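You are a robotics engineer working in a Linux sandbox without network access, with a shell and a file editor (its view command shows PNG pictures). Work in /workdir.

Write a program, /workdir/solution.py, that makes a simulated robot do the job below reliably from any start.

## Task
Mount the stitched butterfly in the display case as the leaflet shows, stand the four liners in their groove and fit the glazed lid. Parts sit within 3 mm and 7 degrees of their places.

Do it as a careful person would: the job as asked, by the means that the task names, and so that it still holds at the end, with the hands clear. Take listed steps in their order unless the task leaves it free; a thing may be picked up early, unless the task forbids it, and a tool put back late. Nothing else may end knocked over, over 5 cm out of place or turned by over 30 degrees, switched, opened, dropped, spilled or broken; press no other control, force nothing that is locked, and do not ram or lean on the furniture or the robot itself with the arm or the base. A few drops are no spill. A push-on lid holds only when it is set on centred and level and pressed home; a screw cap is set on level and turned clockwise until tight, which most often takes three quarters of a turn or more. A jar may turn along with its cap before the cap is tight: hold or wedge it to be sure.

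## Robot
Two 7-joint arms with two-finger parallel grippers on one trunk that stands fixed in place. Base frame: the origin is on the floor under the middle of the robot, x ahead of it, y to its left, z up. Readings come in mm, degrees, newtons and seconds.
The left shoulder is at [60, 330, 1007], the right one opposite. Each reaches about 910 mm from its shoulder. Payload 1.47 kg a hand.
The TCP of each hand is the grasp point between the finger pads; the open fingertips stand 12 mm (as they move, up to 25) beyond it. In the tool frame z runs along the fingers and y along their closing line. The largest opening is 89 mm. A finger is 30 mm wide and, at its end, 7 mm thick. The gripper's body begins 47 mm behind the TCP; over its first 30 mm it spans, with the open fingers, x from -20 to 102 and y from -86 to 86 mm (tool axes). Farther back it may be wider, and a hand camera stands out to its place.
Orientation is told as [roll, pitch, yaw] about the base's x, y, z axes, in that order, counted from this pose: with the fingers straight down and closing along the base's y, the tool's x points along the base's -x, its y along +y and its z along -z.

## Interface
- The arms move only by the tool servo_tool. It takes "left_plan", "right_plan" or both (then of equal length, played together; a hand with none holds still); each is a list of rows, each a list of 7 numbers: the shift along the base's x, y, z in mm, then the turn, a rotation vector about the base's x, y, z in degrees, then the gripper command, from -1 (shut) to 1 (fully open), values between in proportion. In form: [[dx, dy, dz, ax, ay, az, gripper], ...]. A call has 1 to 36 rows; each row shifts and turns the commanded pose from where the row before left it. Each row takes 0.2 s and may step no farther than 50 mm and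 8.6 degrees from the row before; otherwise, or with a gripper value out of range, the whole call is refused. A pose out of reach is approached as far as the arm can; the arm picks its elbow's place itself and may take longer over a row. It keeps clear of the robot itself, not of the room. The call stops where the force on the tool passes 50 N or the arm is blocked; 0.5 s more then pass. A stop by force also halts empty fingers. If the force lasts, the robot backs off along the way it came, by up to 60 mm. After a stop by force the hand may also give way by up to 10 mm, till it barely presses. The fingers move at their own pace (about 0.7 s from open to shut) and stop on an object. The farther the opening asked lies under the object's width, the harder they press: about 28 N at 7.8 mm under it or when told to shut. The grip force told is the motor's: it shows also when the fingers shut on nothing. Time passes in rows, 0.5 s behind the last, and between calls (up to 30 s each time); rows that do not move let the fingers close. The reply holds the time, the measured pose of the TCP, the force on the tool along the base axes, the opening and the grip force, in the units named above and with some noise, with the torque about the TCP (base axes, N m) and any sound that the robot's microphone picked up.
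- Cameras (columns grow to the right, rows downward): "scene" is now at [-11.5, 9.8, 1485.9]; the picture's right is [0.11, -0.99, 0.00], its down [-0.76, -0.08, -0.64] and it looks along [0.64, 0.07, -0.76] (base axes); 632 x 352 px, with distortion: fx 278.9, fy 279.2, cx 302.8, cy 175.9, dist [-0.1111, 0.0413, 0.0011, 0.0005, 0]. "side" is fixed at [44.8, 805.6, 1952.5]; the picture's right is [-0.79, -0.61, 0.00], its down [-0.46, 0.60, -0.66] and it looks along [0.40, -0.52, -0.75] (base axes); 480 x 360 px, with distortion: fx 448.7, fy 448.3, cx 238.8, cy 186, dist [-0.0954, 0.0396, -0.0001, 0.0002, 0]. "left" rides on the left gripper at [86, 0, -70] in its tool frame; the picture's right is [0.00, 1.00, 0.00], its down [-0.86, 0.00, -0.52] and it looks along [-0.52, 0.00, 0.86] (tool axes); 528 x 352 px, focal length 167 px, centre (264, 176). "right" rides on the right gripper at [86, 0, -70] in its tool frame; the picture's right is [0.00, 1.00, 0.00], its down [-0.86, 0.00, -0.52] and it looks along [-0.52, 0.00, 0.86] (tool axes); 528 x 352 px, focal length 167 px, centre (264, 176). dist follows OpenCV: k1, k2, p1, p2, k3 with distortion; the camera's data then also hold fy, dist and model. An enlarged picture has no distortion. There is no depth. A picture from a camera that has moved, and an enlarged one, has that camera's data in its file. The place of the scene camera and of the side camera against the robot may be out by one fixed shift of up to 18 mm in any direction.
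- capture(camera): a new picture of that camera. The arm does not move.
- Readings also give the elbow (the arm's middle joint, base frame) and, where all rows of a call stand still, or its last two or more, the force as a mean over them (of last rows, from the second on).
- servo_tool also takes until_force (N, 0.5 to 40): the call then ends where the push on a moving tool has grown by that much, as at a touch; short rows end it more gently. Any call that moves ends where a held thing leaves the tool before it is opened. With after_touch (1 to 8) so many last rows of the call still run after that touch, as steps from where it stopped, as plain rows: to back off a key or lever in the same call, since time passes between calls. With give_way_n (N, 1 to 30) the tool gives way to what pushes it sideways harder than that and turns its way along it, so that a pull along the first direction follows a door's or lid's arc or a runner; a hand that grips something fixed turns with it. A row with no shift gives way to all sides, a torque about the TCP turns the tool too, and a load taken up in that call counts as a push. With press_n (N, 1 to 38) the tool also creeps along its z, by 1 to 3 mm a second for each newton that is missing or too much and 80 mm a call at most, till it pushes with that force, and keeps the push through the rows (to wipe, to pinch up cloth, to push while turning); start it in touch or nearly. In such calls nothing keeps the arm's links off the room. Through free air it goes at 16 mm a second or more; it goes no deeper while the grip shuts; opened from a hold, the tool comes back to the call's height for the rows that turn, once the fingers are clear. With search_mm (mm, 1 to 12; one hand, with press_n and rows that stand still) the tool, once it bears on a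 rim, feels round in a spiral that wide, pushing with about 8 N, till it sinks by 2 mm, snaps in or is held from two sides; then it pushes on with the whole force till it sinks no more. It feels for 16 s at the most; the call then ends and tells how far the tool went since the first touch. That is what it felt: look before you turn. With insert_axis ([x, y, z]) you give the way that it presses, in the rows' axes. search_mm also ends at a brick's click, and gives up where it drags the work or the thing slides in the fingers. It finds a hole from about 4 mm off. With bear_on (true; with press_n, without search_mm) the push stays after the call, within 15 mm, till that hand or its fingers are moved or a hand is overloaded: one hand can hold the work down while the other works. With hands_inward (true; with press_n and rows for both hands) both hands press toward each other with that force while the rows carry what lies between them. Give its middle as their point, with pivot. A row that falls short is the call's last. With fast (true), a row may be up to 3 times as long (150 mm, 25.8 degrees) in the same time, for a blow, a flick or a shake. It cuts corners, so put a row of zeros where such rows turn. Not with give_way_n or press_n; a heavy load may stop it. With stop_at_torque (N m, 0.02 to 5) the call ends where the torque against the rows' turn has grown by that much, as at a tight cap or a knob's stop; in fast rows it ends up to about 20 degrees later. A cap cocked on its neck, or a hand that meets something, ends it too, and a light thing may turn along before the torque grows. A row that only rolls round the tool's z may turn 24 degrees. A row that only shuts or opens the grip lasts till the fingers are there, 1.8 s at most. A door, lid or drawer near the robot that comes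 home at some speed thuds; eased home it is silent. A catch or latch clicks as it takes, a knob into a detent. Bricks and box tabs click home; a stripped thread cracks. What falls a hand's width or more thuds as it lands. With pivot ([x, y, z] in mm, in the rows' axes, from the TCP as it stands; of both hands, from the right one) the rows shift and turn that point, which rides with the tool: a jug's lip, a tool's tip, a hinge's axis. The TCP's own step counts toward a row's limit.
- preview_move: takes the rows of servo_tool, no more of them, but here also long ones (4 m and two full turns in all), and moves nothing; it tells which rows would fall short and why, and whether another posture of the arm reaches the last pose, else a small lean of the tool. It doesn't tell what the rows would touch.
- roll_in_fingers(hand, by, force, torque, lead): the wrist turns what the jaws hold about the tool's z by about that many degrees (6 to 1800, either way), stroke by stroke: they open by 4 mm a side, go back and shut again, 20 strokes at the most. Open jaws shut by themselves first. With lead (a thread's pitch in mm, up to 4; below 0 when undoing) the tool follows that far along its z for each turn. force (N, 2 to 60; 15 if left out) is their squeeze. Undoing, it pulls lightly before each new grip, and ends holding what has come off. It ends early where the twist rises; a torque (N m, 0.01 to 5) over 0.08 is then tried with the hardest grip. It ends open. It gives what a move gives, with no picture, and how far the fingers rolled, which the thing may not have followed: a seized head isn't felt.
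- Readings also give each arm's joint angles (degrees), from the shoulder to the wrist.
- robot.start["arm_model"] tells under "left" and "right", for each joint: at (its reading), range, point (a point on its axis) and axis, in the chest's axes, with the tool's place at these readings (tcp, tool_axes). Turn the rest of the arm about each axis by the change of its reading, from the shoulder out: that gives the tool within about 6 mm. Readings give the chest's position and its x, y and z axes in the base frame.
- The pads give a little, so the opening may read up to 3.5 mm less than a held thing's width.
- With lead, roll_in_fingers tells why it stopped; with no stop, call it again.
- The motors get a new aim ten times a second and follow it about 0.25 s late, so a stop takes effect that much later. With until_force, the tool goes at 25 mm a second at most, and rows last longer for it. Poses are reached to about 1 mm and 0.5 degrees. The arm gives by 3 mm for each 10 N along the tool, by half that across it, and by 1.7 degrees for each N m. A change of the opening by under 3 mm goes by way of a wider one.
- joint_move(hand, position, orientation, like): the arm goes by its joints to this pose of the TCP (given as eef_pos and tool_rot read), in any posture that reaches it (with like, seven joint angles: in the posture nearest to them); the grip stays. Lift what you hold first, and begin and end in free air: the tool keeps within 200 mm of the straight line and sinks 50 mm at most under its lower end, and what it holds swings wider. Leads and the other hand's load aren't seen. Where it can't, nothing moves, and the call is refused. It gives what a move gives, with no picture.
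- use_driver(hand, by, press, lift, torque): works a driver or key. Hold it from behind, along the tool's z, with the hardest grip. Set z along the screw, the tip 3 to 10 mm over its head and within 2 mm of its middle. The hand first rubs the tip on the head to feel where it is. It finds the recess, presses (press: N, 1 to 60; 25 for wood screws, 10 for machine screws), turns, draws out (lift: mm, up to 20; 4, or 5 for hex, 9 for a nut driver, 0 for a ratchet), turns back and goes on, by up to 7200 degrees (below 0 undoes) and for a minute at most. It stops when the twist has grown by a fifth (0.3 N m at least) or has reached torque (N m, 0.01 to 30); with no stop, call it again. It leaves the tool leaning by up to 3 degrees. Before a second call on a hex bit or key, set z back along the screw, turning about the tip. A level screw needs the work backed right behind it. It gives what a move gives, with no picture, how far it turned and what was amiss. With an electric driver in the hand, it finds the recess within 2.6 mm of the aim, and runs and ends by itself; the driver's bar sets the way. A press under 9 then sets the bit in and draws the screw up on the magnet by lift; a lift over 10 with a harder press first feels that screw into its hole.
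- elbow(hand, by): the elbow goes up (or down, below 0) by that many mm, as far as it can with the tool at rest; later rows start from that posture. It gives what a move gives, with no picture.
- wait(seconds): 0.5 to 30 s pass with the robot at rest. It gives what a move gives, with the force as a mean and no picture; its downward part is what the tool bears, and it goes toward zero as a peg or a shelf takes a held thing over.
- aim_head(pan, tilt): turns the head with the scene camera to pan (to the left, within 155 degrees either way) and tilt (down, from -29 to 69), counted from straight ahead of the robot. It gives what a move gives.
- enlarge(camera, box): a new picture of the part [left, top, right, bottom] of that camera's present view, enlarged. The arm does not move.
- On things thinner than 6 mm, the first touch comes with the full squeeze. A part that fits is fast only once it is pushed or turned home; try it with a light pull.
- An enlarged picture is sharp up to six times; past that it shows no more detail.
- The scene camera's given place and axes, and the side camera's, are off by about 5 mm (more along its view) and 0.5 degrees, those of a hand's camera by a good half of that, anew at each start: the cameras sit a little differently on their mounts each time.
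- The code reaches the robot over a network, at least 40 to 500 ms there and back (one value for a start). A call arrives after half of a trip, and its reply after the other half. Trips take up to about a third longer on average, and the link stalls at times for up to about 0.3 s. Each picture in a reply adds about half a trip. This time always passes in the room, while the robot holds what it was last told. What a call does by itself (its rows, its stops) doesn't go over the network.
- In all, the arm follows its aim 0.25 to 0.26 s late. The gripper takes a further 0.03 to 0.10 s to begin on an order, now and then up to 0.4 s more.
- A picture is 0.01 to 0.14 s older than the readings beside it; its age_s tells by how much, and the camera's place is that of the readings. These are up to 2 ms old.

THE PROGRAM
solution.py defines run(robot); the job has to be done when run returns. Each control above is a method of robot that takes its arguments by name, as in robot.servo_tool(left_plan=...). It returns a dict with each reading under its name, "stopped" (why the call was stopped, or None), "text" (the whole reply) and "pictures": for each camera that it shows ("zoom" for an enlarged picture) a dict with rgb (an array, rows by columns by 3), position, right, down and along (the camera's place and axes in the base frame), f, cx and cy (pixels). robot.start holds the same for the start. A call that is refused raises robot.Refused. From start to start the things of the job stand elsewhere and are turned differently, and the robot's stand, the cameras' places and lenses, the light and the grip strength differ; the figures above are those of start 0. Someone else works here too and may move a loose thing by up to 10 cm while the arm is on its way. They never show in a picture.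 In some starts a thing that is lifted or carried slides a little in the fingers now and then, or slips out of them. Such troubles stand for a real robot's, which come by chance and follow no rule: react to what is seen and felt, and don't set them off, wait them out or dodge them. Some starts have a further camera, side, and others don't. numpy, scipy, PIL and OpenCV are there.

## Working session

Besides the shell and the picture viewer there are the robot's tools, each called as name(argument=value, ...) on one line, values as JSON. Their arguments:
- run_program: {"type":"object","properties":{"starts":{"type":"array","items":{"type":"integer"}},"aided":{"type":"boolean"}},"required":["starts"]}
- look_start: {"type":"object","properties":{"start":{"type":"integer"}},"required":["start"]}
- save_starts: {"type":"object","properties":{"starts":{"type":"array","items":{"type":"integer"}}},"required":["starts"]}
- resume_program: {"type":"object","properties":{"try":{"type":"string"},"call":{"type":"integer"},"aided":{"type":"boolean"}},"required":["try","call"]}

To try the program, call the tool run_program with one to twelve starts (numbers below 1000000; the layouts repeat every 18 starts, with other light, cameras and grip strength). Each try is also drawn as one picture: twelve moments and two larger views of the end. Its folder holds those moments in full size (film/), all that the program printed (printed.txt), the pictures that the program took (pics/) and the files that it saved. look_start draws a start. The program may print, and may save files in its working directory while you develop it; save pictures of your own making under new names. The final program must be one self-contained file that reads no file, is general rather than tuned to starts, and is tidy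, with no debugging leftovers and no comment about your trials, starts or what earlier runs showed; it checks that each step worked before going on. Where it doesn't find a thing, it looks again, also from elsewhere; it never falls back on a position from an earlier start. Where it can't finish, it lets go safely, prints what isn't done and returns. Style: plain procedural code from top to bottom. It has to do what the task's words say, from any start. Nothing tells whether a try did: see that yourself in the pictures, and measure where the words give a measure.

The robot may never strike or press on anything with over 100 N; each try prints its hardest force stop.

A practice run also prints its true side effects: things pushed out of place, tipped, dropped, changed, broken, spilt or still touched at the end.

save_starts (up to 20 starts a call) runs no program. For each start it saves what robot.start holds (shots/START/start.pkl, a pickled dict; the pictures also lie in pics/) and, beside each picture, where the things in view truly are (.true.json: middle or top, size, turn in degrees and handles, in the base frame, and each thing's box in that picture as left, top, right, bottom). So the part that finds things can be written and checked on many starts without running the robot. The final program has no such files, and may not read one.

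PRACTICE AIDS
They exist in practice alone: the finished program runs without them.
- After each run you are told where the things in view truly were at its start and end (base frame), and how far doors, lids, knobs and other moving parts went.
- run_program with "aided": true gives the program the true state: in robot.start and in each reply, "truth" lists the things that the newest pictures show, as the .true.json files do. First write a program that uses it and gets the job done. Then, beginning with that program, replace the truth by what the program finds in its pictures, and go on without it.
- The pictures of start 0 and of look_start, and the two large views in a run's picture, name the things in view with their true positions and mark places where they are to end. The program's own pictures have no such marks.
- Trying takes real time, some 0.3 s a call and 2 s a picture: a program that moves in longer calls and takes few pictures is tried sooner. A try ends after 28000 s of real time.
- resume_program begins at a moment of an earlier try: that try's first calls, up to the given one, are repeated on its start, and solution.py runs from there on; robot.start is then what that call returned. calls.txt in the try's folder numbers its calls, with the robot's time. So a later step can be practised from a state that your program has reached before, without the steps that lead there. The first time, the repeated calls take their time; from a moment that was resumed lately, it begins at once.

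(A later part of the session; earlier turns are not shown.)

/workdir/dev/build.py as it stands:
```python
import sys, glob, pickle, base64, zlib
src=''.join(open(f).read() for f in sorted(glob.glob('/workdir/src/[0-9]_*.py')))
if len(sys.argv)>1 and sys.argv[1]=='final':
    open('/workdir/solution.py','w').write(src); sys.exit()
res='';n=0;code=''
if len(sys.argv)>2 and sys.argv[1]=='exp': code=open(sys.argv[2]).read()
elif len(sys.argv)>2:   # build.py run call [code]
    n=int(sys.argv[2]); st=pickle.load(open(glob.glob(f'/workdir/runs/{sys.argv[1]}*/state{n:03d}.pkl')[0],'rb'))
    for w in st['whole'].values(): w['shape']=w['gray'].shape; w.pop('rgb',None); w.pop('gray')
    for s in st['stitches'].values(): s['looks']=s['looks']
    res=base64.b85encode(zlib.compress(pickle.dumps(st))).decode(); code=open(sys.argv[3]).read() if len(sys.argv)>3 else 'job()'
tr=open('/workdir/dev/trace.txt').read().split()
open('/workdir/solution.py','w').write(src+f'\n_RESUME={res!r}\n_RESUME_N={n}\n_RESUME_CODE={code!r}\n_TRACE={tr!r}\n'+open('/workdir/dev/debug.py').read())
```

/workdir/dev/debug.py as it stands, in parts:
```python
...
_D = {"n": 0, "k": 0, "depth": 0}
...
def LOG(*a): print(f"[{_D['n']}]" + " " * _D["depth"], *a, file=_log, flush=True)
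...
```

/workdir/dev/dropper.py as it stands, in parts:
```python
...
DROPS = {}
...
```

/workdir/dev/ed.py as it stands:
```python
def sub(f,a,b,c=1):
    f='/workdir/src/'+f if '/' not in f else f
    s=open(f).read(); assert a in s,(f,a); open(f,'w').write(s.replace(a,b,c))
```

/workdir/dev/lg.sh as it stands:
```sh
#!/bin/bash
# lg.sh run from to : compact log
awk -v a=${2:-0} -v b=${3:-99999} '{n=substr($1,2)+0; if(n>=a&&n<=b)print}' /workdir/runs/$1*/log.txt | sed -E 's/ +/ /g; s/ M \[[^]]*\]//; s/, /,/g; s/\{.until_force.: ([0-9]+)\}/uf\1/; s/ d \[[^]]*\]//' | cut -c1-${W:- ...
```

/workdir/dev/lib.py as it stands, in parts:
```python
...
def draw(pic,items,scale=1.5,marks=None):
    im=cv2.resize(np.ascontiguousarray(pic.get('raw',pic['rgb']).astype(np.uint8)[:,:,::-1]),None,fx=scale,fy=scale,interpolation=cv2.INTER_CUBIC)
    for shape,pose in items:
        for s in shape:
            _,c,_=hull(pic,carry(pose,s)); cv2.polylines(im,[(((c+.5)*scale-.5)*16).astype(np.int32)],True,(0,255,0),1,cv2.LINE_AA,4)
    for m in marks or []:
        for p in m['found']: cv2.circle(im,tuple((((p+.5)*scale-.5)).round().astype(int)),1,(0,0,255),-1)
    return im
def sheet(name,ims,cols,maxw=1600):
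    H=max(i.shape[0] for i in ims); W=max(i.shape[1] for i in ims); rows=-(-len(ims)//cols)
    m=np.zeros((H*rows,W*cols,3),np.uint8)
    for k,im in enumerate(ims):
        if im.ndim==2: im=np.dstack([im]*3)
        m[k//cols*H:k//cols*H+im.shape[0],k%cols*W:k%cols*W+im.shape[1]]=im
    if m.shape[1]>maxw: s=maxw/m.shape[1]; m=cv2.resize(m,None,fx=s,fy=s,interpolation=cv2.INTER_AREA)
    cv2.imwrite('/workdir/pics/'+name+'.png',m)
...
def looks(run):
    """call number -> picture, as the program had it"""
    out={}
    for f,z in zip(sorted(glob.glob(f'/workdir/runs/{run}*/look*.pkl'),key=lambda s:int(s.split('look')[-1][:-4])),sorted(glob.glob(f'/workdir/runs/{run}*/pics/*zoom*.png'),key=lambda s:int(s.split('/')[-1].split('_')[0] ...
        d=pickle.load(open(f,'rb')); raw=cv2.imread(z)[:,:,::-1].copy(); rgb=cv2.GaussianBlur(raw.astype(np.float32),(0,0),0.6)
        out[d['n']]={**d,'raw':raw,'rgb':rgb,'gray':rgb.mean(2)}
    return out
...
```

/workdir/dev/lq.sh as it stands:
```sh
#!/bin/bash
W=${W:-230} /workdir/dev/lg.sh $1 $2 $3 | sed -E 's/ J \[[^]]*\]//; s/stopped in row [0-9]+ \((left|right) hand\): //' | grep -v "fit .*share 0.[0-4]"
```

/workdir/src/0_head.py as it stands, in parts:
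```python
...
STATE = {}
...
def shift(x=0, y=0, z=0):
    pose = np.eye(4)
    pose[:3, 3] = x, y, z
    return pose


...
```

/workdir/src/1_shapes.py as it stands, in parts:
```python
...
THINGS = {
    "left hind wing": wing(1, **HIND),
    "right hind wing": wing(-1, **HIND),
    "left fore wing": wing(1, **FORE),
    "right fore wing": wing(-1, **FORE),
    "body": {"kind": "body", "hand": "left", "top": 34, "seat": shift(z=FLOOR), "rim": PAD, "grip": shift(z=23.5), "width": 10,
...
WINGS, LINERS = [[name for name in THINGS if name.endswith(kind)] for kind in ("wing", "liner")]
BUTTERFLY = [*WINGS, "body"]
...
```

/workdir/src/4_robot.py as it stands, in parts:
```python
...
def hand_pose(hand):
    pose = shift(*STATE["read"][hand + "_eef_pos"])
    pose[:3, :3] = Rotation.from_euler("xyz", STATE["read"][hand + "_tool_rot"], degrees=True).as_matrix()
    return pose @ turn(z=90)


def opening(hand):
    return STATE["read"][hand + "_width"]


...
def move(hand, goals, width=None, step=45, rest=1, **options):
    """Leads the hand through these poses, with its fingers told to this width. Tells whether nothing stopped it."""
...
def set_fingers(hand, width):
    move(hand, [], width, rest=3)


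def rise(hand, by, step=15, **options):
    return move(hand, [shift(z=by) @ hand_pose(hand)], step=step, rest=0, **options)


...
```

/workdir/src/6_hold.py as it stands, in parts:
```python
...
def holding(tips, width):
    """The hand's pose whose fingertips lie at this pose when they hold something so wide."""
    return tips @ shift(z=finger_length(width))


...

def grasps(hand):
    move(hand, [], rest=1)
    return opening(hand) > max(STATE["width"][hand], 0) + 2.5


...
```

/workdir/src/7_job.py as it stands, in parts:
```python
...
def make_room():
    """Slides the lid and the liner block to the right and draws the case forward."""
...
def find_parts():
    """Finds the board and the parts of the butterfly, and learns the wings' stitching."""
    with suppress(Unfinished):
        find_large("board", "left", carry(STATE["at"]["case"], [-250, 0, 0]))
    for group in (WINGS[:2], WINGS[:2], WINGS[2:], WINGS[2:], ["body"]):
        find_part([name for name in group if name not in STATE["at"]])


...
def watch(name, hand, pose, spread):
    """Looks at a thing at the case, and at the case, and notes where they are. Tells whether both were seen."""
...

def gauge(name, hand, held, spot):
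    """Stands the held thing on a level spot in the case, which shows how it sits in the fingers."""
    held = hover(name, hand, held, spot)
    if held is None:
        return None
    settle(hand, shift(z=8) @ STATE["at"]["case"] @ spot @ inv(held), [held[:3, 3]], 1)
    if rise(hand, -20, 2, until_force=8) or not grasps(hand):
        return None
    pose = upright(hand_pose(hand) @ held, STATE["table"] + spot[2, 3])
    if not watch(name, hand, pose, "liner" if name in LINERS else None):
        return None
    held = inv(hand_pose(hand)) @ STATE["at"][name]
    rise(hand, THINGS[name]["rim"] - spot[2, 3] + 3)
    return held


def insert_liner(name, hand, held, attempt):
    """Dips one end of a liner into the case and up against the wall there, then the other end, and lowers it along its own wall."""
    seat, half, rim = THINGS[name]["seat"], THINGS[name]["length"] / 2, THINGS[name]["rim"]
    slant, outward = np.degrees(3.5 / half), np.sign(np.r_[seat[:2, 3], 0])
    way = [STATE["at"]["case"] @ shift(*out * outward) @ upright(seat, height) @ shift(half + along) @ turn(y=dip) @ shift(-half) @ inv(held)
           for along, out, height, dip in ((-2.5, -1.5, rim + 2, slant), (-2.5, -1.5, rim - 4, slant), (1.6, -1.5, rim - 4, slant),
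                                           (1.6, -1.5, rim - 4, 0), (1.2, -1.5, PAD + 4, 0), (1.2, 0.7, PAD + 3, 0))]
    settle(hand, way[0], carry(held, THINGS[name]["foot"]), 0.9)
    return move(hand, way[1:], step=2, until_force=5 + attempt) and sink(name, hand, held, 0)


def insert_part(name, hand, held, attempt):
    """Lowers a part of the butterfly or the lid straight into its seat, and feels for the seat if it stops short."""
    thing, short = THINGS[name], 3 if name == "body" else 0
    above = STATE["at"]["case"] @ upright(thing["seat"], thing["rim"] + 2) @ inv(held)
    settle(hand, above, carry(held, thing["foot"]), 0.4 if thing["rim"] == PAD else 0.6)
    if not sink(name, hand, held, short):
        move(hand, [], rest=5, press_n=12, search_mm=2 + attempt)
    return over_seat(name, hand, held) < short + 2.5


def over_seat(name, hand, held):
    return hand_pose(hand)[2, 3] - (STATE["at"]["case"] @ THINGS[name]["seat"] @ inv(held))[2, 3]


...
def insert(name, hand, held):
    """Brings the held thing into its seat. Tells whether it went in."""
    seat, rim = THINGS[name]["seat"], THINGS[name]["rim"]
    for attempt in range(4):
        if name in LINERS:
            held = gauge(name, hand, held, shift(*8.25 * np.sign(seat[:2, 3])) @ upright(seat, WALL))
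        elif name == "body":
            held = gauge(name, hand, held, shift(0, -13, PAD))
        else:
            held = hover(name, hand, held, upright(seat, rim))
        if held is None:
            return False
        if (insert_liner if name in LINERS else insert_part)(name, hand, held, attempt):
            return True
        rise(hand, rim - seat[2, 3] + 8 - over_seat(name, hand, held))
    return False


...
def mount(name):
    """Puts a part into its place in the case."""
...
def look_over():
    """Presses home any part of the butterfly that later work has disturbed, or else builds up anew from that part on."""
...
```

```bash
cd /workdir/dev; for f in e7 e8 e9; do echo "== $f"; sed -n '29,$p' $f.py; done; cat ed.py
```

```text
== e7
try:
    make_room(); find_parts()
    rng = np.random.default_rng(int(abs(STATE["home"]["case"][0, 3] * 70)))
    for n in [rng.choice(WINGS[:2]), rng.choice(WINGS[2:]), "body", rng.choice(LINERS), "lid"]: DROPS[str(n)] = rng.uniform(0.1, 0.8)
    job()
except Unfinished as e: LOG("UNFINISHED", e); print("UNFINISHED", e)
== e8
try:
    make_room(); find_parts()
    rng = np.random.default_rng(int(abs(STATE["home"]["case"][0, 3] * 71)))
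    for n in [rng.choice(WINGS[:2]), rng.choice(WINGS[2:]), "body", rng.choice(LINERS[:2]), rng.choice(LINERS[2:]), "lid"]: DROPS[str(n)] = rng.uniform(0.15, 0.9)
    job()
except Unfinished as e: LOG("UNFINISHED", e); print("UNFINISHED", e)
== e9
_D["cap"] = 1100
try:
    make_room()
    rng = np.random.default_rng(int(abs(STATE["home"]["case"][0, 3] * 71)))
    if STATE["home"]["case"][0, 3] < 660:
        for n in LINERS: mount(n)
        fr = [0.8, 0.88, 0.96] if rng.random() < .5 else [0.92, 0.84, 0.7]
        _h2 = hover
        def hover(name, hand, held, spot):
            if fr: DROPS["lid"] = fr.pop(0)
            return _h2(name, hand, held, spot)
        mount("lid")
    else:
        find_parts()
        for n in BUTTERFLY: mount(n)
        n = WINGS[2 + int(rng.random() < .5)]
        hand, held = pick_up(n)
        if held is not None:
            move(hand, [shift(*rng.uniform(-12, 12, 2), 8) @ hand_pose(hand) @ turn(z=rng.uniform(-25, 25))], step=10)
            set_fingers(hand, 50); rise(hand, 60)
        LOG("DROP", n)
        look_over()
        find_large("case", "left", STATE["place"][:3, 3])
except Unfinished as e: LOG("UNFINISHED", e); print("UNFINISHED", e)
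def sub(f,a,b,c=1):
    f='/workdir/src/'+f if '/' not in f else f
    s=open(f).read(); assert a in s,(f,a); open(f,'w').write(s.replace(a,b,c))
```

```bash
cd /workdir/dev; python3 - <<'E'
from ed import sub
sub('7_job.py','''def gauge(name, hand, held, spot):''','''def regrip(name, hand, pose):
    """Takes a new hold on a thing that stands at this pose, if the fingers are too high or too low on it."""
    thing = THINGS[name]
    higher = hand_pose(hand)[2, 3] - holding(pose @ thing["grip"], thing["width"])[2, 3]
    if abs(higher) > 2.5:
        set_fingers(hand, thing["width"] + 4)
        rise(hand, -higher, 2, until_force=4)
        set_fingers(hand, thing["width"] - 9)


def gauge(name, hand, held, spot):''')
sub('7_job.py','''    if not watch(name, hand, pose, "liner" if name in LINERS else None):
''','''    if name in LINERS:
        regrip(name, hand, pose)
    if not watch(name, hand, pose, "liner" if name in LINERS else None):
''')
sub('7_job.py','''    return over_seat(name, hand, held) < short + 2.5


def insert(''','''    return over_seat(name, hand, held) < short + 2.5 and holds(hand)


def insert(''')
sub('6_hold.py','''def grasps(hand):
    move(hand, [], rest=1)
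    return opening(hand) > max(STATE["width"][hand], 0) + 2.5
''','''def holds(hand):
    return opening(hand) > max(STATE["width"][hand], 0) + 2.5


def grasps(hand):
    """Tells from a new reading whether something keeps the fingers apart."""
    move(hand, [], rest=1)
    return holds(hand)
''')
E
echo regrip >> trace.txt
for f in $(grep -l "left the tool" ../runs/02*/log.txt ../runs/01[5-9]*/log.txt); do grep -B3 "left the tool" $f | awk -v f=$(echo $f | cut -d/ -f3) '/DROP/{next} /> /{last=$0} /left the tool/{print f, substr(last,1,50), "|", substr($0,1,75)}'; done | grep -v "^02[2-5]\|^027" | head -50
```

```text
020_start22 [173]   > hand_over left hind wing left (-3.7,25.1 | [176]      . joint_move stopped (left hand): the held thing left the tool; 
020_start28 [498]   > set_down right fore wing left (0.2,-21.6 | [501]      . l 23 [ 236.5  -84.4 -199.2] g57  (567.6,365.9,843.1|-68.9,0.5)
026_start302 [120]   > hover left hind wing left (1.7,-4.9,-35. | [121]      . l 13 [  -5.9 -163.6   19.6] g26  (547.4,147.4,824.2|-99.3,0.4)
026_start302 [320]    > hover far liner right (0.0,-0.4,-53.8|- | [321]       . r 15 [ 22.5 210.7  21.6] g0  (636.2,48.6,842.7|-0.0,0.2) F [-
026_start304 [304]    > hover near liner right (0.0,-0.0,-52.0| | [305]       . r 16 [-15.5 224.6  21.6] g0  (515.8,-209.1,840.4|-3.2,0.7) F 
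026_start304 [304]    > hover near liner right (0.0,-0.0,-52.0| | [325]     . r 5 [ 0.  0. 14.] g0  (521.5,-276.5,811.3|-3.5,1.2) F [-0.1, -0
026_start309 [289]    > hover near liner right (0.0,-0.5,-53.0| | [290]       . r 16 [-66.7 225.2  21.3] g0  (515.1,-81.9,843.6|-1.8,0.6) F [
026_start309 [422]    > hover right liner right (0.0,0.6,-53.4| | [423]       . r 17 [ 75.2 120.9  21.5] g0  (535.1,-207.7,842.4|-143.4,0.2) 
028_start12 [265]   > hover lid right (75.5,-0.6,-41.5|-90.0,0 | [266]      . r 21 [ 76.7 389.8 -14.4] g0  (466.6,-297.1,839.7|-45.6,0.4) F 
028_start12 [286]   > hover lid right (75.5,0.4,-41.3|-90.0,0. | [287]      . r 18 [ 71.5 327.8 -28.1] g0  (447.8,-369.7,859.5|-62.8,5.0) F 
028_start14  | [78]     . r 1 [0. 0. 0.] g0  (613.3,-156.9,809.9|0.5,0.4) F [-0.1, 0.0, 0.
028_start14 [136]   > hand_over far liner left (-0.8,-0.0,54.7 | [137]      . l 25 [-62.1 -14.   56.3] g0  (627.1,55.2,886.4|179.2,5.6) F [0
028_start14 [136]   > hand_over far liner left (-0.8,-0.0,54.7 | [158]     . l 4 [ 0.  0. 50.] g0  (656.0,54.2,864.6|-0.8,10.1) F [0.1, -1.2
028_start6 [142]    > hover left liner right (0.0,1.2,-52.6|9 | [143]       . r 21 [114.1 303.4  21.7] g0  (477.5,-130.8,843.1|-163.8,0.4) 
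028_start6 [167]   > hand_over left liner left (-55.8,23.1,18 | [168]      . l 22 [-48.2 249.6  84.1] g28  (462.1,-198.9,892.8|2.4,4.8) F [
028_start6 [241]   > insert_liner left liner right (-0.4,-0.6 | [244]      . r 12 [  0.    0.  -16.9] g0 {'until_force': 20} (577.3,111.0,8
028_start9 [107]    > hover near liner right (0.0,1.1,-52.4|- | [108]       . r 15 [ 18.  213.3  21.1] g0  (476.5,-227.9,841.0|2.6,0.4) F [
028_start9 [293]   > hover lid right (75.5,-0.0,-40.9|-90.0,0 | [294]      . r 24 [105.6 436.7 -15. ] g0  (389.4,-511.8,845.8|-1.5,0.2) F [
015_start38 [146]   > hover right fore wing left (-1.9,2.0,-45 | [147]      . l 17 [   5.  -350.6    0.6] g28  (564.2,-25.2,840.9|-139.4,0.3
015_start43 [177]    > hover body left (0.0,1.3,-47.5|0.0,0.0) | [178]       . l 15 [ 136.8 -243.5    3.2] g1  (519.8,88.3,841.8|-87.7,0.4) 
```

```bash
cd /workdir/dev; python3 - <<'E'
from ed import sub
sub('7_job.py','''    return over_seat(name, hand, held) < short + 2.5 and holds(hand)
''','''    return over_seat(name, hand, held) < short + 2.5
''')
sub('7_job.py','''(name, hand, held, attempt):
            return True
''','''(name, hand, held, attempt):
            return grasps(hand)
''')
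sub('6_hold.py','''def holds(hand):
    return opening(hand) > max(STATE["width"][hand], 0) + 2.5


def grasps(hand):
    """Tells from a new reading whether something keeps the fingers apart."""
    move(hand, [], rest=1)
    return holds(hand)
''','''def grasps(hand):
    move(hand, [], rest=1)
    return opening(hand) > max(STATE["width"][hand], 0) + 2.5
''')
E
cat dropper.py > e11.py; cat >> e11.py <<'E'

_D["cap"] = 1300
try:
    make_room(); find_parts()
    rng = np.random.default_rng(int(abs(STATE["home"]["case"][0, 3] * 73)))
    for n in BUTTERFLY: mount(n)
    OFF = {LINERS[0]: 5, LINERS[2]: 5.5, LINERS[1]: -4.5}
    _co = close_on
    _th = take_hold
    def take_hold(name, hand, grip, width, usual=True):
        return _th(name, hand, grip @ shift(z=OFF.pop(name, 0)), width, usual)
    for n in LINERS: DROPS[n] = 0
    DROPS.clear()
    ends = {n: rng.uniform(0.82, 1.0) for n in LINERS}
    _in = insert_liner
    _hv = hover
    _gg = gauge
    def gauge(name, hand, held, spot):
        if name in ends and rng.random() < 0.6: DROPS[name] = ends[name]
        ends.pop(name, None)
        return _gg(name, hand, held, spot)
    for n in LINERS: mount(n)
    look_over()
except Unfinished as e: LOG("UNFINISHED", e); print("UNFINISHED", e)
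E
python3 build.py exp e11.py
```

```text
(no output)
```

run_program(starts=[2,4,7,9], aided=true)

```text
start 2: the program ran to its end; ended at 808 s after 506 calls; force stops 0; side effects: none; picture: runs/029_start2/film.png
truly, at the start (base frame, mm): display case middle [676.0, -83.0, 756.0], turned -91.0 degrees; hind wing middle [662.0, 185.0, 750.0], turned 25.0 degrees; fore wing middle [563.0, 115.0, 759.0], turned -92.0 degrees; hind wing middle [475.0, 235.0, 755.0], turned -92.0 degrees; fore wing middle [566.0, 217.0, 759.0], turned -92.0 degrees; butterfly body middle [657.0, 99.0, 757.0], turned 146.0 degrees; long liner middle [562.0, -85.0, 763.0], turned -90.0 degrees; long liner middle [526.0, -85.0, 763.0], turned -90.0 degrees; short liner middle [490.0, -85.0, 763.0], turned -90.0 degrees; short liner middle [454.0, -85.0, 763.0], turned -90.0 degrees; glazed lid middle [576.0, -390.0, 754.0], turned -93.0 degrees; wing board middle [519.0, 167.0, 747.0], turned -92.0 degrees; liner block middle [508.0, -85.0, 747.0], turned -90.0 degrees; embroidery hoop middle [754.0, 188.0, 744.0], turned -20.0 degrees; lint roller middle [710.0, 410.0, 766.0], turned -85.0 degrees
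truly, at the end (base frame, mm): 
calls 506 real 1456 sim 801.9 mounted 9

start 4: the program ran to its end; ended at 1074 s after 561 calls; force stops 0; side effects: none; picture: runs/029_start4/film.png
truly, at the start (base frame, mm): display case middle [672.0, -53.0, 756.0], turned -88.0 degrees; hind wing middle [491.0, 133.0, 755.0], turned -95.0 degrees; fore wing middle [656.0, 137.0, 753.0], turned 168.0 degrees; hind wing middle [503.0, 265.0, 755.0], turned -95.0 degrees; fore wing middle [593.0, 242.0, 759.0], turned -95.0 degrees; butterfly body middle [500.0, 199.0, 763.0], turned -95.0 degrees; long liner middle [562.0, -35.0, 763.0], turned -90.0 degrees; long liner middle [526.0, -35.0, 763.0], turned -90.0 degrees; short liner middle [490.0, -35.0, 763.0], turned -90.0 degrees; short liner middle [454.0, -35.0, 763.0], turned -90.0 degrees; glazed lid middle [562.0, -374.0, 754.0], turned -97.0 degrees; wing board middle [543.0, 195.0, 747.0], turned -95.0 degrees; liner block middle [508.0, -35.0, 747.0], turned -90.0 degrees; butterfly leaflet middle [880.0, -35.0, 873.0], turned -90.0 degrees; linen square middle [843.0, -473.0, 753.0]; wool pressing mat middle [840.0, -470.0, 746.0], turned -90.0 degrees
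truly, at the end (base frame, mm): display case middle [575.0, -61.0, 756.0], turned -90.0 degrees; hind wing middle [555.0, -37.0, 755.0], turned -90.0 degrees; fore wing middle [598.0, -24.0, 759.0], turned -89.0 degrees; hind wing middle [555.0, -86.0, 755.0], turned -89.0 degrees; fore wing middle [598.0, -97.0, 759.0], turned -89.0 degrees; butterfly body middle [572.0, -61.0, 763.0], turned -90.0 degrees; long liner middle [641.0, -61.0, 763.0], turned 90.0 degrees; long liner middle [508.0, -62.0, 763.0], turned -90.0 degrees; short liner middle [575.0, 20.0, 763.0], turned 0.0 degrees; short liner middle [620.0, -176.0, 752.0], turned -3.0 degrees; glazed lid middle [510.0, -511.0, 754.0], turned -98.0 degrees; wing board middle [542.0, 195.0, 747.0], turned -95.0 degrees; embroidery hoop middle [754.0, 238.0, 744.0], turned -20.0 degrees; liner block middle [504.0, -282.0, 747.0], turned -93.0 degrees; butterfly leaflet middle [880.0, -35.0, 873.0], turned -90.0 degrees; lint roller middle [710.0, 460.0, 766.0], turned -85.0 degrees
UNFINISHED the right liner lies where the fingers can't get at it
calls 561 real 1797 sim 1073.7 mounted 8

start 7: the program ran to its end; ended at 859 s after 529 calls; force stops 0; side effects: none; picture: runs/029_start7/film.png
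truly, at the start (base frame, mm): display case middle [631.0, 4.0, 756.0], turned -94.0 degrees; hind wing middle [441.0, 174.0, 755.0], turned -81.0 degrees; fore wing middle [619.0, 234.0, 753.0], turned -148.0 degrees; hind wing middle [421.0, 304.0, 755.0], turned -81.0 degrees; fore wing middle [515.0, 304.0, 759.0], turned -81.0 degrees; butterfly body middle [435.0, 240.0, 763.0], turned -81.0 degrees; long liner middle [512.0, 15.0, 763.0], turned -90.0 degrees; long liner middle [476.0, 15.0, 763.0], turned -90.0 degrees; short liner middle [440.0, 15.0, 763.0], turned -90.0 degrees; short liner middle [404.0, 15.0, 763.0], turned -90.0 degrees; glazed lid middle [507.0, -248.0, 754.0], turned 104.0 degrees; liner block middle [458.0, 15.0, 747.0], turned -90.0 degrees; wing board middle [477.0, 246.0, 747.0], turned -81.0 degrees; butterfly leaflet middle [830.0, 15.0, 873.0], turned -90.0 degrees; embroidery hoop middle [704.0, 288.0, 744.0], turned -20.0 degrees
truly, at the end (base frame, mm): 
calls 529 real 1546 sim 852.0 mounted 9

start 9: the program ran to its end; ended at 1215 s after 703 calls; force stops 0; side effects: none; picture: runs/029_start9/film.png
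truly, at the start (base frame, mm): display case middle [625.0, -63.0, 756.0], turned -88.0 degrees; hind wing middle [449.0, 141.0, 755.0], turned -91.0 degrees; fore wing middle [612.0, 134.0, 753.0], turned 3.0 degrees; hind wing middle [452.0, 273.0, 755.0], turned -91.0 degrees; fore wing middle [544.0, 256.0, 759.0], turned -91.0 degrees; butterfly body middle [454.0, 207.0, 763.0], turned -91.0 degrees; long liner middle [510.0, -35.0, 763.0], turned -89.0 degrees; long liner middle [474.0, -36.0, 763.0], turned -89.0 degrees; short liner middle [438.0, -36.0, 763.0], turned -89.0 degrees; short liner middle [402.0, -37.0, 763.0], turned -89.0 degrees; glazed lid middle [467.0, -296.0, 754.0], turned -93.0 degrees; wing board middle [497.0, 206.0, 747.0], turned -91.0 degrees; liner block middle [456.0, -36.0, 747.0], turned -89.0 degrees; embroidery hoop middle [704.0, 238.0, 744.0], turned -20.0 degrees; linen square middle [793.0, -473.0, 753.0]; wool pressing mat middle [790.0, -470.0, 746.0], turned -90.0 degrees
truly, at the end (base frame, mm): 
calls 703 real 2102 sim 1209.5 mounted 9
```

```bash
cd /workdir/dev; for s in 2 4 7 9; do echo "=== $s"; grep -E "DROP|> regrip|< gauge|< insert |> mount .*liner|sweep|< plan_pick|< find_loose|take_out|< is_seated.*|UNFIN|> press_home (left|right) (hind|fore)|> press_home body" ../runs/029_start$s/log.txt | awk '/mount far/{p=1} p' | grep -v "> regrip\|is_seated True" | cut -c1-120; done
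```

```text
=== 2
[237] > mount far liner
[251]    DROP far liner 0.92
[251]   < gauge None 
[251]  < insert False 
[263]  < find_loose_liner (617.0,-111.0,772.4|88.7,0.4) 
[263]   < plan_pick [right,[[(0.0,0.0,52.7|90.0,0.0),6]]] 
[279]   < gauge (-0.6,1.2,-53.3|-90.5,0.4) [ -0.59   1.23 -53.3    0.39  -0.08 -90.53]
[284]  < insert True 
[292] > mount near liner
[312]   < gauge (-0.3,-0.2,-52.5|-90.1,0.1) [ -0.33  -0.24 -52.5   -0.08  -0.08 -90.11]
[316]  < insert True 
[324] > mount left liner
[336]    DROP left liner 0.91
[336]   < gauge None 
[336]  < insert False 
[349]  < find_loose_liner (550.1,-8.3,778.9|-20.2,86.6) 
[349]   < plan_pick [left,[[(-39.0,20.2,18.5|-90.0,90.0),37.00],[(0.0,0.0,52.7|-90.0,0.0),6]]] 
[380]   < gauge (0.5,-1.3,-52.5|89.9,0.3) [  0.53  -1.31 -52.5   -0.     0.31  89.93]
[384]  < insert True 
[392] > mount right liner
[404]    DROP right liner 0.87
[404]   < gauge None 
[404]  < insert False 
[416]  < find_loose_liner (540.3,-211.5,741.2|179.0,26.4) 
[416]   < plan_pick [None,None] 
[416]   > sweep_clear right liner
[426]  < find_loose_liner (478.5,-211.1,738.9|1.3,23.3) 
[426]   < plan_pick [right,[[(-31.0,0.0,54.7|-90.0,0.0),6.00],[(0.0,-0.0,-12.7|0.0,180.0),6],[(0.0,0.0,52.7|-90.0,0.0),6
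[468]   < gauge (-0.1,2.3,-54.5|89.8,0.4) [ -0.13   2.25 -54.51  -0.     0.47  89.83]
[475]  < insert True 
=== 4
[257] > mount far liner
[271]    DROP far liner 0.91
[271]   < gauge None 
[271]  < insert False 
[283]  < find_loose_liner (634.0,-93.2,765.4|90.5,7.7) 
[283]   < plan_pick [right,[[(0.0,0.0,52.7|90.0,0.0),6]]] 
[300]   < gauge (-1.2,1.0,-52.9|-90.7,0.2) [ -1.15   1.01 -52.89  -0.08   0.24 -90.66]
[306]  < insert True 
[314] > mount near liner
[336]   < gauge (-1.4,0.4,-52.7|-90.7,0.4) [ -1.38   0.4  -52.69  -0.16   0.47 -90.75]
[341]  < insert True 
[349] > mount left liner
[361]    DROP left liner 0.99
[361]   < gauge None 
[361]  < insert False 
[374]  < find_loose_liner (577.4,45.9,776.1|-13.7,89.6) 
[374]   < plan_pick [left,[[(41.0,22.3,18.5|-90.0,90.0),37.00],[(0.0,0.0,52.7|-90.0,0.0),6]]] 
[409]   < gauge (0.2,1.2,-51.7|89.7,0.1) [  0.23   1.18 -51.7   -0.08   0.08  89.7 ]
[413]  < insert True 
[421] > mount right liner
[436]    DROP right liner 0.99
[436]   < gauge None 
[436]  < insert False 
[448]  < find_loose_liner (561.8,-183.6,742.2|-1.1,38.5) 
[448]   < plan_pick [None,None] 
[448]   > sweep_clear right liner
[478]  < find_loose_liner (574.9,16.2,767.4|-179.4,14.6) 
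[478]   < plan_pick [right,[[(0.0,0.0,52.7|90.0,0.0),6]]] 
[531]  < find_loose_liner (612.0,-192.9,740.3|176.1,46.3) 
[531]   < plan_pick [None,None] 
[531]   > sweep_clear right liner
[561]  < find_loose_liner (579.1,6.3,723.5|0.5,13.5) 
[561]   < plan_pick [None,None] 
[561]   > sweep_clear right liner
[561] UNFINISHED the right liner lies where the fingers can't get at it
=== 7
[237] > mount far liner
[251]    DROP far liner 0.96
[251]   < gauge None 
[251]  < insert False 
[263]  < find_loose_liner (652.9,-29.1,759.8|85.7,10.3) 
[263]   < plan_pick [left,[[(0.0,0.0,52.7|90.0,0.0),6]]] 
[280]   < gauge (0.3,1.0,-51.6|-90.1,0.3) [  0.25   0.97 -51.6    0.    -0.31 -90.14]
[284]  < insert True 
[292] > mount near liner
[306]    DROP near liner 0.92
[306]   < gauge None 
[306]  < insert False 
[318]  < find_loose_liner (512.8,-24.5,772.4|-93.0,0.4) 
[318]   < plan_pick [right,[[(0.0,0.0,52.7|90.0,0.0),6]]] 
[333]   < gauge (0.3,0.8,-53.4|-90.2,0.3) [  0.27   0.83 -53.4   -0.     0.31 -90.23]
[337]  < insert True 
[345] > mount left liner
[357]    DROP left liner 0.88
[357]   < gauge None 
[357]  < insert False 
[371]  < find_loose_liner (590.5,71.4,780.6|-23.4,88.2) 
[371]   < plan_pick [left,[[(-39.0,20.2,18.5|-90.0,90.0),37.00],[(0.0,0.0,52.7|-90.0,0.0),6]]] 
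[406]   < gauge (-0.7,-0.8,-52.6|89.7,0.1) [ -0.66  -0.79 -52.6    0.08   0.08  89.72]
[410]  < insert True 
[418] > mount right liner
[430]    DROP right liner 0.88
[430]   < gauge None 
[430]  < insert False 
[442]  < find_loose_liner (553.4,-118.6,740.4|163.6,0.9) 
[442]   < plan_pick [right,[[(0.0,0.0,52.7|-90.0,0.0),6]]] 
[452]   < gauge None 
[452]  < insert False 
[464]  < find_loose_liner (599.2,-132.5,765.1|-120.3,86.7) 
[464]   < plan_pick [left,[[(-47.4,22.3,18.5|-60.0,90.0),37.00],[(0.0,0.0,52.7|-90.0,0.0),6]]] 
[495]   < gauge (-1.0,0.5,-52.1|89.8,0.4) [ -0.99   0.46 -52.1    0.39  -0.08  89.78]
[499]  < insert True 
=== 9
[263] > mount far liner
[287]   < gauge (-0.2,-0.3,-51.2|-90.1,0.3) [ -0.18  -0.27 -51.2    0.24  -0.24 -90.14]
[291]  < insert True 
[299] > mount near liner
[312]    DROP near liner 0.84
[312]   < gauge None 
[312]  < insert False 
[336]  < find_loose_liner (449.0,-79.2,742.2|-85.0,82.3) 
[336]   < plan_pick [left,[[(78.5,22.4,18.5|-90.0,90.0),37.00],[(0.0,0.0,52.7|-90.0,0.0),6]]] 
[352]  < find_loose_liner (446.5,-80.9,745.4|90.8,87.5) 
[352]   < plan_pick [right,[[(-38.5,-22.5,18.5|-90.0,90.0),37.00],[(0.0,0.0,52.7|-90.0,0.0),6]]] 
[364]  < find_loose_liner (443.2,-80.8,744.5|-90.5,85.0) 
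[364]   < plan_pick [left,[[(38.5,23.4,18.5|-90.0,90.0),37.00],[(0.0,0.0,52.7|-90.0,0.0),6]]] 
[380]  < find_loose_liner (437.6,-81.6,744.0|-91.9,86.2) 
[380]   < plan_pick [left,[[(-41.5,22.0,18.5|-90.0,90.0),37.00],[(0.0,0.0,52.7|-90.0,0.0),6]]] 
[399]  < find_loose_liner (430.6,-81.1,746.1|-90.1,89.3) 
[399]   < plan_pick [left,[[(-41.5,21.4,18.5|-90.0,90.0),37.00],[(0.0,0.0,52.7|-90.0,0.0),6]]] 
[434]   < gauge (0.6,-0.1,-52.8|89.8,0.3) [  0.6   -0.05 -52.8   -0.16  -0.31  89.75]
[438]  < insert True 
[446] > mount left liner
[465]  < find_loose_liner (429.8,-295.4,745.5|-89.7,8.2) 
[465]   < plan_pick [right,[[(0.0,0.0,52.7|-90.0,0.0),6]]] 
[486]   < gauge (-0.5,0.2,-52.0|89.3,0.2) [ -0.53   0.23 -52.    -0.08  -0.24  89.31]
[490]  < insert True 
[498] > mount right liner
[510]    DROP right liner 0.89
[510]   < gauge None 
[510]  < insert False 
[522]  < find_loose_liner (547.3,-196.6,741.2|-179.3,48.9) 
[522]   < plan_pick [None,None] 
[522]   > sweep_clear right liner
[536]  < find_loose_liner (552.1,-198.5,743.6|178.6,66.1) 
[536]   < plan_pick [None,None] 
[536]   > sweep_clear right liner
[600]  < find_loose_liner (491.1,-163.9,744.2|177.0,90.5) 
[600]   < plan_pick [None,None] 
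[600]   > sweep_clear right liner
[610]  < find_loose_liner (517.0,-210.0,741.7|-1.9,82.1) 
[610]   < plan_pick [right,[[(57.0,22.5,18.5|-90.0,90.0),37.00],[(0.0,-0.0,-12.7|0.0,180.0),6],[(0.0,0.0,52.7|-90.0,0.0)
[623]  < find_loose_liner (518.0,-210.0,746.8|-8.1,93.4) 
[623]   < plan_pick [right,[[(41.0,20.9,18.5|-90.0,90.0),37.00],[(0.0,-0.0,-12.7|0.0,180.0),6],[(0.0,0.0,52.7|-90.0,0.0)
[668]   < gauge (-0.6,0.1,-53.6|89.4,0.5) [ -0.63   0.06 -53.61  -0.55   0.08  89.39]
[672]  < insert True 
```

```bash
cd /workdir/dev; grep -n "def " ../src/3_wings.py; sed -n '/^def liner_guesses/,$p' ../src/3_wings.py; W=170 ./lq.sh 029_start4 448 481 | grep -v "^\[4[5-7][0-9]\] \. r [0-9]* .*g89" | cut -c1-170; cat v12.py | head -40
```

```text
4:def stitches(pic, face, region):
18:def pair_up(first, second):
32:def surface(pics, face, region):
45:def read_wing(pic, face, names):
75:def learn_wing(name, pose, pic):
79:def match_misfit(matches, face):
84:def follow_wing(name, pose, pics):
108:def match_wing(name, spot, pic):
121:def straight_edges(first, second):
140:def likeness(name, poses, pic):
155:def liner_guesses(name, pics):
def liner_guesses(name, pics):
    """Poses of a liner that has one of the straight edges in these pictures, with their likeness, the best first."""
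    pics = [{**pic, "cream": tint(cv2.GaussianBlur(pic["rgb"], (0, 0), 1), pic, "cream")} for pic in shaded(pics, [0, 0, 1])]
    rolls = np.array([turn(x=roll) @ shift(0, y, -36) for roll in range(0, 360, 10) for y in (-3, 3)])
    guesses = []
    for first, last in [edge for pair in combinations(pics, 2) for edge in straight_edges(*pair)]:
        x, y, z = last - first
        spare = (THINGS[name]["length"] - norm(last - first)) / 2
        edge = shift(*(first + last) / 2) @ turn(z=np.degrees(np.arctan2(y, x))) @ turn(y=-np.degrees(np.arctan2(z, np.hypot(x, y))))
        poses = np.concatenate([edge @ shift(slide) @ rolls for slide in (-spare, 0, spare)])
        poses = poses[(poses @ [0, 0, 18.5, 1])[:, 2] > STATE["table"]]
        if spare > -3 and len(poses):
            shares = np.mean([likeness(name, poses, pic) for pic in pics], 0)
            guesses.append((poses[shares.argmax()], shares.max()))
    return sorted(guesses, key=lambda guess: -guess[1])
[448] < find_loose_liner (561.8,-183.6,742.2|-1.1,38.5) 
[448] > pick_up right liner
[448] > plan_pick right liner
[448] < plan_pick [None,None] 
[448] > sweep_clear right liner
[449] . r 5 [-52.1 12.6 -71.9] g0 (482.6,-184.0,831.5|-1.1,0.4) F [0.3,0.0,-0.3] w 0.0 21.3
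[450] . r 12 [ -0.1 1.4 -50.4] g0 uf4 (479.9,-183.6,778.2|-1.1,0.1) F [0.1,0.0,-1.1] w 0.0 21.1
[451] . r 20 [72.6 -0.3 2.9] g0 uf5 (554.5,-183.2,784.4|-1.1,0.1) F [-0.4,0.1,0.7] w 0.0 20.7
[452] . r 4 [ 0. 0. 60.] g0 (552.9,-183.1,843.5|-1.1,0.1) F [-0.1,-0.3,0.2] w 0.0 21.2
[452] < pick_up [None,None] 
[452] > find_loose_liner right liner
[454] T hind wing[555,-37,755]y-90t0 fore wing[598,-98,759]y-89t0 butterfly body[572,-62,763]y-90t0 long liner[641,-61,763]y90t0 long liner[508,-62,763]y-90t0 short liner
[465] . joint_move [-21.8,-31.4,1.3,136.9,0.8,74.3,-20.8] (360.1,-440.3,1020.7|-90.2,0.2) t 859.6
[466] . l 8 [ 127.2 -252.9 -135.1] g89 (491.3,183.8,886.4|-90.0,19.9) F [0.4,0.7,-0.2] w 88.8 0.1
[468] . l 3 [72. 3.1 18.7] g89 (562.1,187.4,905.4|-89.8,3.9) F [0.0,-0.3,0.2] w 88.8 0.1
[470] . l 10 [ 8.8 10.9 -0.3] g89 (568.8,201.2,904.3|-160.1,4.3) F [0.6,0.0,0.4] w 88.8 0.0
[472] . l 12 [-132.3 -134.1 -18.9] g89 (438.0,65.9,886.5|-89.9,20.1) F [-0.1,-0.3,0.2] w 88.8 0.0
[474] . l 4 [74.7 1.2 18.6] g89 (511.7,68.5,906.3|-90.3,3.6) F [-0.2,0.0,0.8] w 88.8 0.1
[475] . elbow [6.5,12.2,25.6,114.3,-8.8,51.6,36.4] (511.3,68.4,906.6|-90.3,3.6) t 875.6
[477] . l 10 [ 9. 10.2 -1.5] g89 (521.0,77.3,902.0|-159.9,4.1) F [0.5,-0.1,0.4] w 88.8 0.1
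[478] < find_loose_liner (574.9,16.2,767.4|-179.4,14.6) 
[478] > pick_up right liner
[478] > plan_pick right liner
[478] < plan_pick [right,[[(0.0,0.0,52.7|90.0,0.0),6]]] 
[478] > take_hold right liner right (0.0,0.0,52.7|90.0,0.0) 6 False
[479] . joint_move [-22.7,-31.2,2.1,136.9,1.2,74.3,-21.3] (360.5,439.8,1020.2|-90.0,0.1) t 887.7
[480] . r 14 [ 214.8 483.6 -148.5] g15 (570.2,43.7,872.7|-89.2,14.8) F [-0.8,-0.1,-0.6] w 14.9 0.0
[481] . r 6 [ 4.7 -7.9 -30.1] g15 (577.5,35.4,841.7|-89.4,14.5) F [0.1,-0.1,-0.5] w 14.9 0.0
from lib import *
import re, multiprocessing as mp
def share_of(outs,pose,pics,tol):
    marks=[(edge_marks(*o,pose,p,1),p) for o in outs for p in pics]
    return [sum((np.abs(edge_misfit(m,pose,p))<t+m['size']/2).sum() for m,p in marks)/max(20,sum(m['sought'] for m,_ in marks)) for t in tol]
def one(run):
    L=looks(run); txt=open(glob.glob(f'/workdir/runs/{run}*/log.txt')[0]).read().split('\n')
    STATE.update(table=740,mounted=[],at={}); name=None; held=None; done=set(); res=[]; seated=False
    for l in txt:
        m=re.match(r'\[(\d+)\] > (mount (.*)|look_over|put_back)',l)
        if m:
            if name and name not in STATE['mounted']: STATE['mounted'].append(name)
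            name=m[3]; held=None
        m=re.search(r'< pick_up \[\w+,\((.*),(.*),(.*)\|(.*),',l)
        if m: held=shift(*map(float,m.groups()[:3]))@turn(z=float(m[4]))
        if '< insert ' in l: seated='True' in l; held=None
        m=re.match(r'\[(\d+)\] *fit case \[(\d+)\] \((.*),(.*),(.*)\|(.*),.*share (.*)',l)
        if m and name in LINERS and int(m[2]) not in done:
            k=int(m[2]); done.add(k); pose=shift(*map(float,m.groups()[2:5]))@turn(z=float(m[6])); p=L[k]
            if 'hand' not in p: continue
            pics=without([p],solids(name,p['hand']@held if held is not None else pose@THINGS[name]['seat']))
            o=outlines('case'); tol=(0.35,0.7,1.0)
            t=share_of(o,pose,pics,tol); w=[]
            for a in ((0,9),(0,-9),(9,0),(-9,0)):
                q,_=fit(o,pose@shift(*a),pics,FLAT,4)
                if norm(offset(pose,q)[:2])>3: w.append(share_of(o,q,pics,tol))
            res.append((k,t,np.max(w,0) if w else np.zeros(3)))
    return run,res
runs=sorted(os.path.basename(r) for p in ('021','026') for r in glob.glob(f'/workdir/runs/{p}_*'))
with mp.get_context('fork').Pool(4) as P:
    for run,res in P.map(one,runs):
        T=np.array([r[1] for r in res]); W=np.array([r[2] for r in res])
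        print(run,len(res),'true min',T.min(0),'wrong max',W.max(0),'min margin',(T-W).min(0))
```

```bash
cd /workdir/dev; sed -n '/^def straight_edges/,/^def liner_guesses/p' ../src/3_wings.py; grep "^\[45[4-9]\].* T \|^\[46[0-5]\].* T " ../runs/029_start4/log.txt | cut -c1-400; python3 - <<'E'
from lib import *
L=looks('029_start4'); print([k for k in L if 450<k<480])
ks=[k for k in L if 452<k<466][:6]
sheet('c',[draw(L[k],[],1) for k in ks],3)
E
```

```text
def straight_edges(first, second):
    """The ends of the long straight edges just over the table that two pictures may have in common."""
    sights = []
    for pic in (first, second):
        lines = cv2.createLineSegmentDetector(quant=1).detect(np.uint8(pic["gray"]))[0]
        ends = np.zeros((0, 2, 2)) if lines is None else lines.reshape(-1, 2, 2)
        ends = (ends[norm(ends[:, 0] - ends[:, 1], axis=1) > 55] - pic["centre"]) / pic["f"]
        sights.append(np.dstack([ends, np.ones((len(ends), 2))]) @ pic["pose"][:3, :3].T)
    start, base = first["pose"][:3, 3], second["pose"][:3, 3] - first["pose"][:3, 3]
    for one, two in product(*sights):
        here = start + one * (base @ np.cross(*two) / (one @ np.cross(*two)))[:, None]
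        there = start + base - two * (base @ np.cross(*one) / (two @ np.cross(*one)))[:, None]
        ends = np.vstack([here, there])
        ends = ends[np.argsort(ends @ (here[1] - here[0]))]
        overlap = norm(here[1] - here[0]) + norm(there[1] - there[0]) - norm(ends[3] - ends[0])
        if np.abs(ends[:, 2] - STATE["table"] - 38).max() < 42 and overlap > 20:
            yield ends[[0, 3]]


def likeness(name, poses, pic):
    """How much a picture looks like a liner at each of these poses: edges along its outline, and cream within."""
    half = THINGS[name]["length"] / 2
    lines = np.array([np.linspace([-0.9 * half, y, z], [0.9 * half, y, z], 9)
                      for y, z in ((-3, 1), (3, 1), (-3, 36), (3, 36), (0, 9), (0, 18), (0, 28))]
                     + [np.linspace([x, y, 4], [x, y, 33], 9) for x in (-half, half) for y in (-3, 3)])
    pixels = project(pic, np.einsum("nij,lkj->nlki", poses[:, :3, :3], lines) + poses[:, None, None, :3, 3])
    along = pixels[:, :, -1:] - pixels[:, :, :1]
    across = along[..., ::-1] * [1, -1] / norm(along, axis=-1, keepdims=True)
    steps = np.minimum(contrast(pic, pixels, 2 * across, 0) / 14, 1).mean(2)
    sides = np.take_along_axis(steps, np.argsort((pixels[:, :4, 4] * across[:, :1, 0]).sum(2))[:, [0, 3]], 1)
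    cream = map_coordinates(pic["cream"], pixels[:, 4:7].T[::-1], order=1).mean((0, 1))
    return cream * (sides.sum(1) + (steps[:, 7:9].max(1) + steps[:, 9:].max(1)) / 2) / 3


def liner_guesses(name, pics):
[454]     T hind wing[555, -37, 755]y-90t0 fore wing[598, -98, 759]y-89t0 butterfly body[572, -62, 763]y-90t0 long liner[641, -61, 763]y90t0 long liner[508, -62, 763]y-90t0 short liner[574, 20, 763]y0t180 short liner[615, -176, 753]y-3t53 liner block[504, -281, 747]y-93t0
[454, 456, 458, 460, 462, 464, 467, 469, 471, 473, 476, 478]
```

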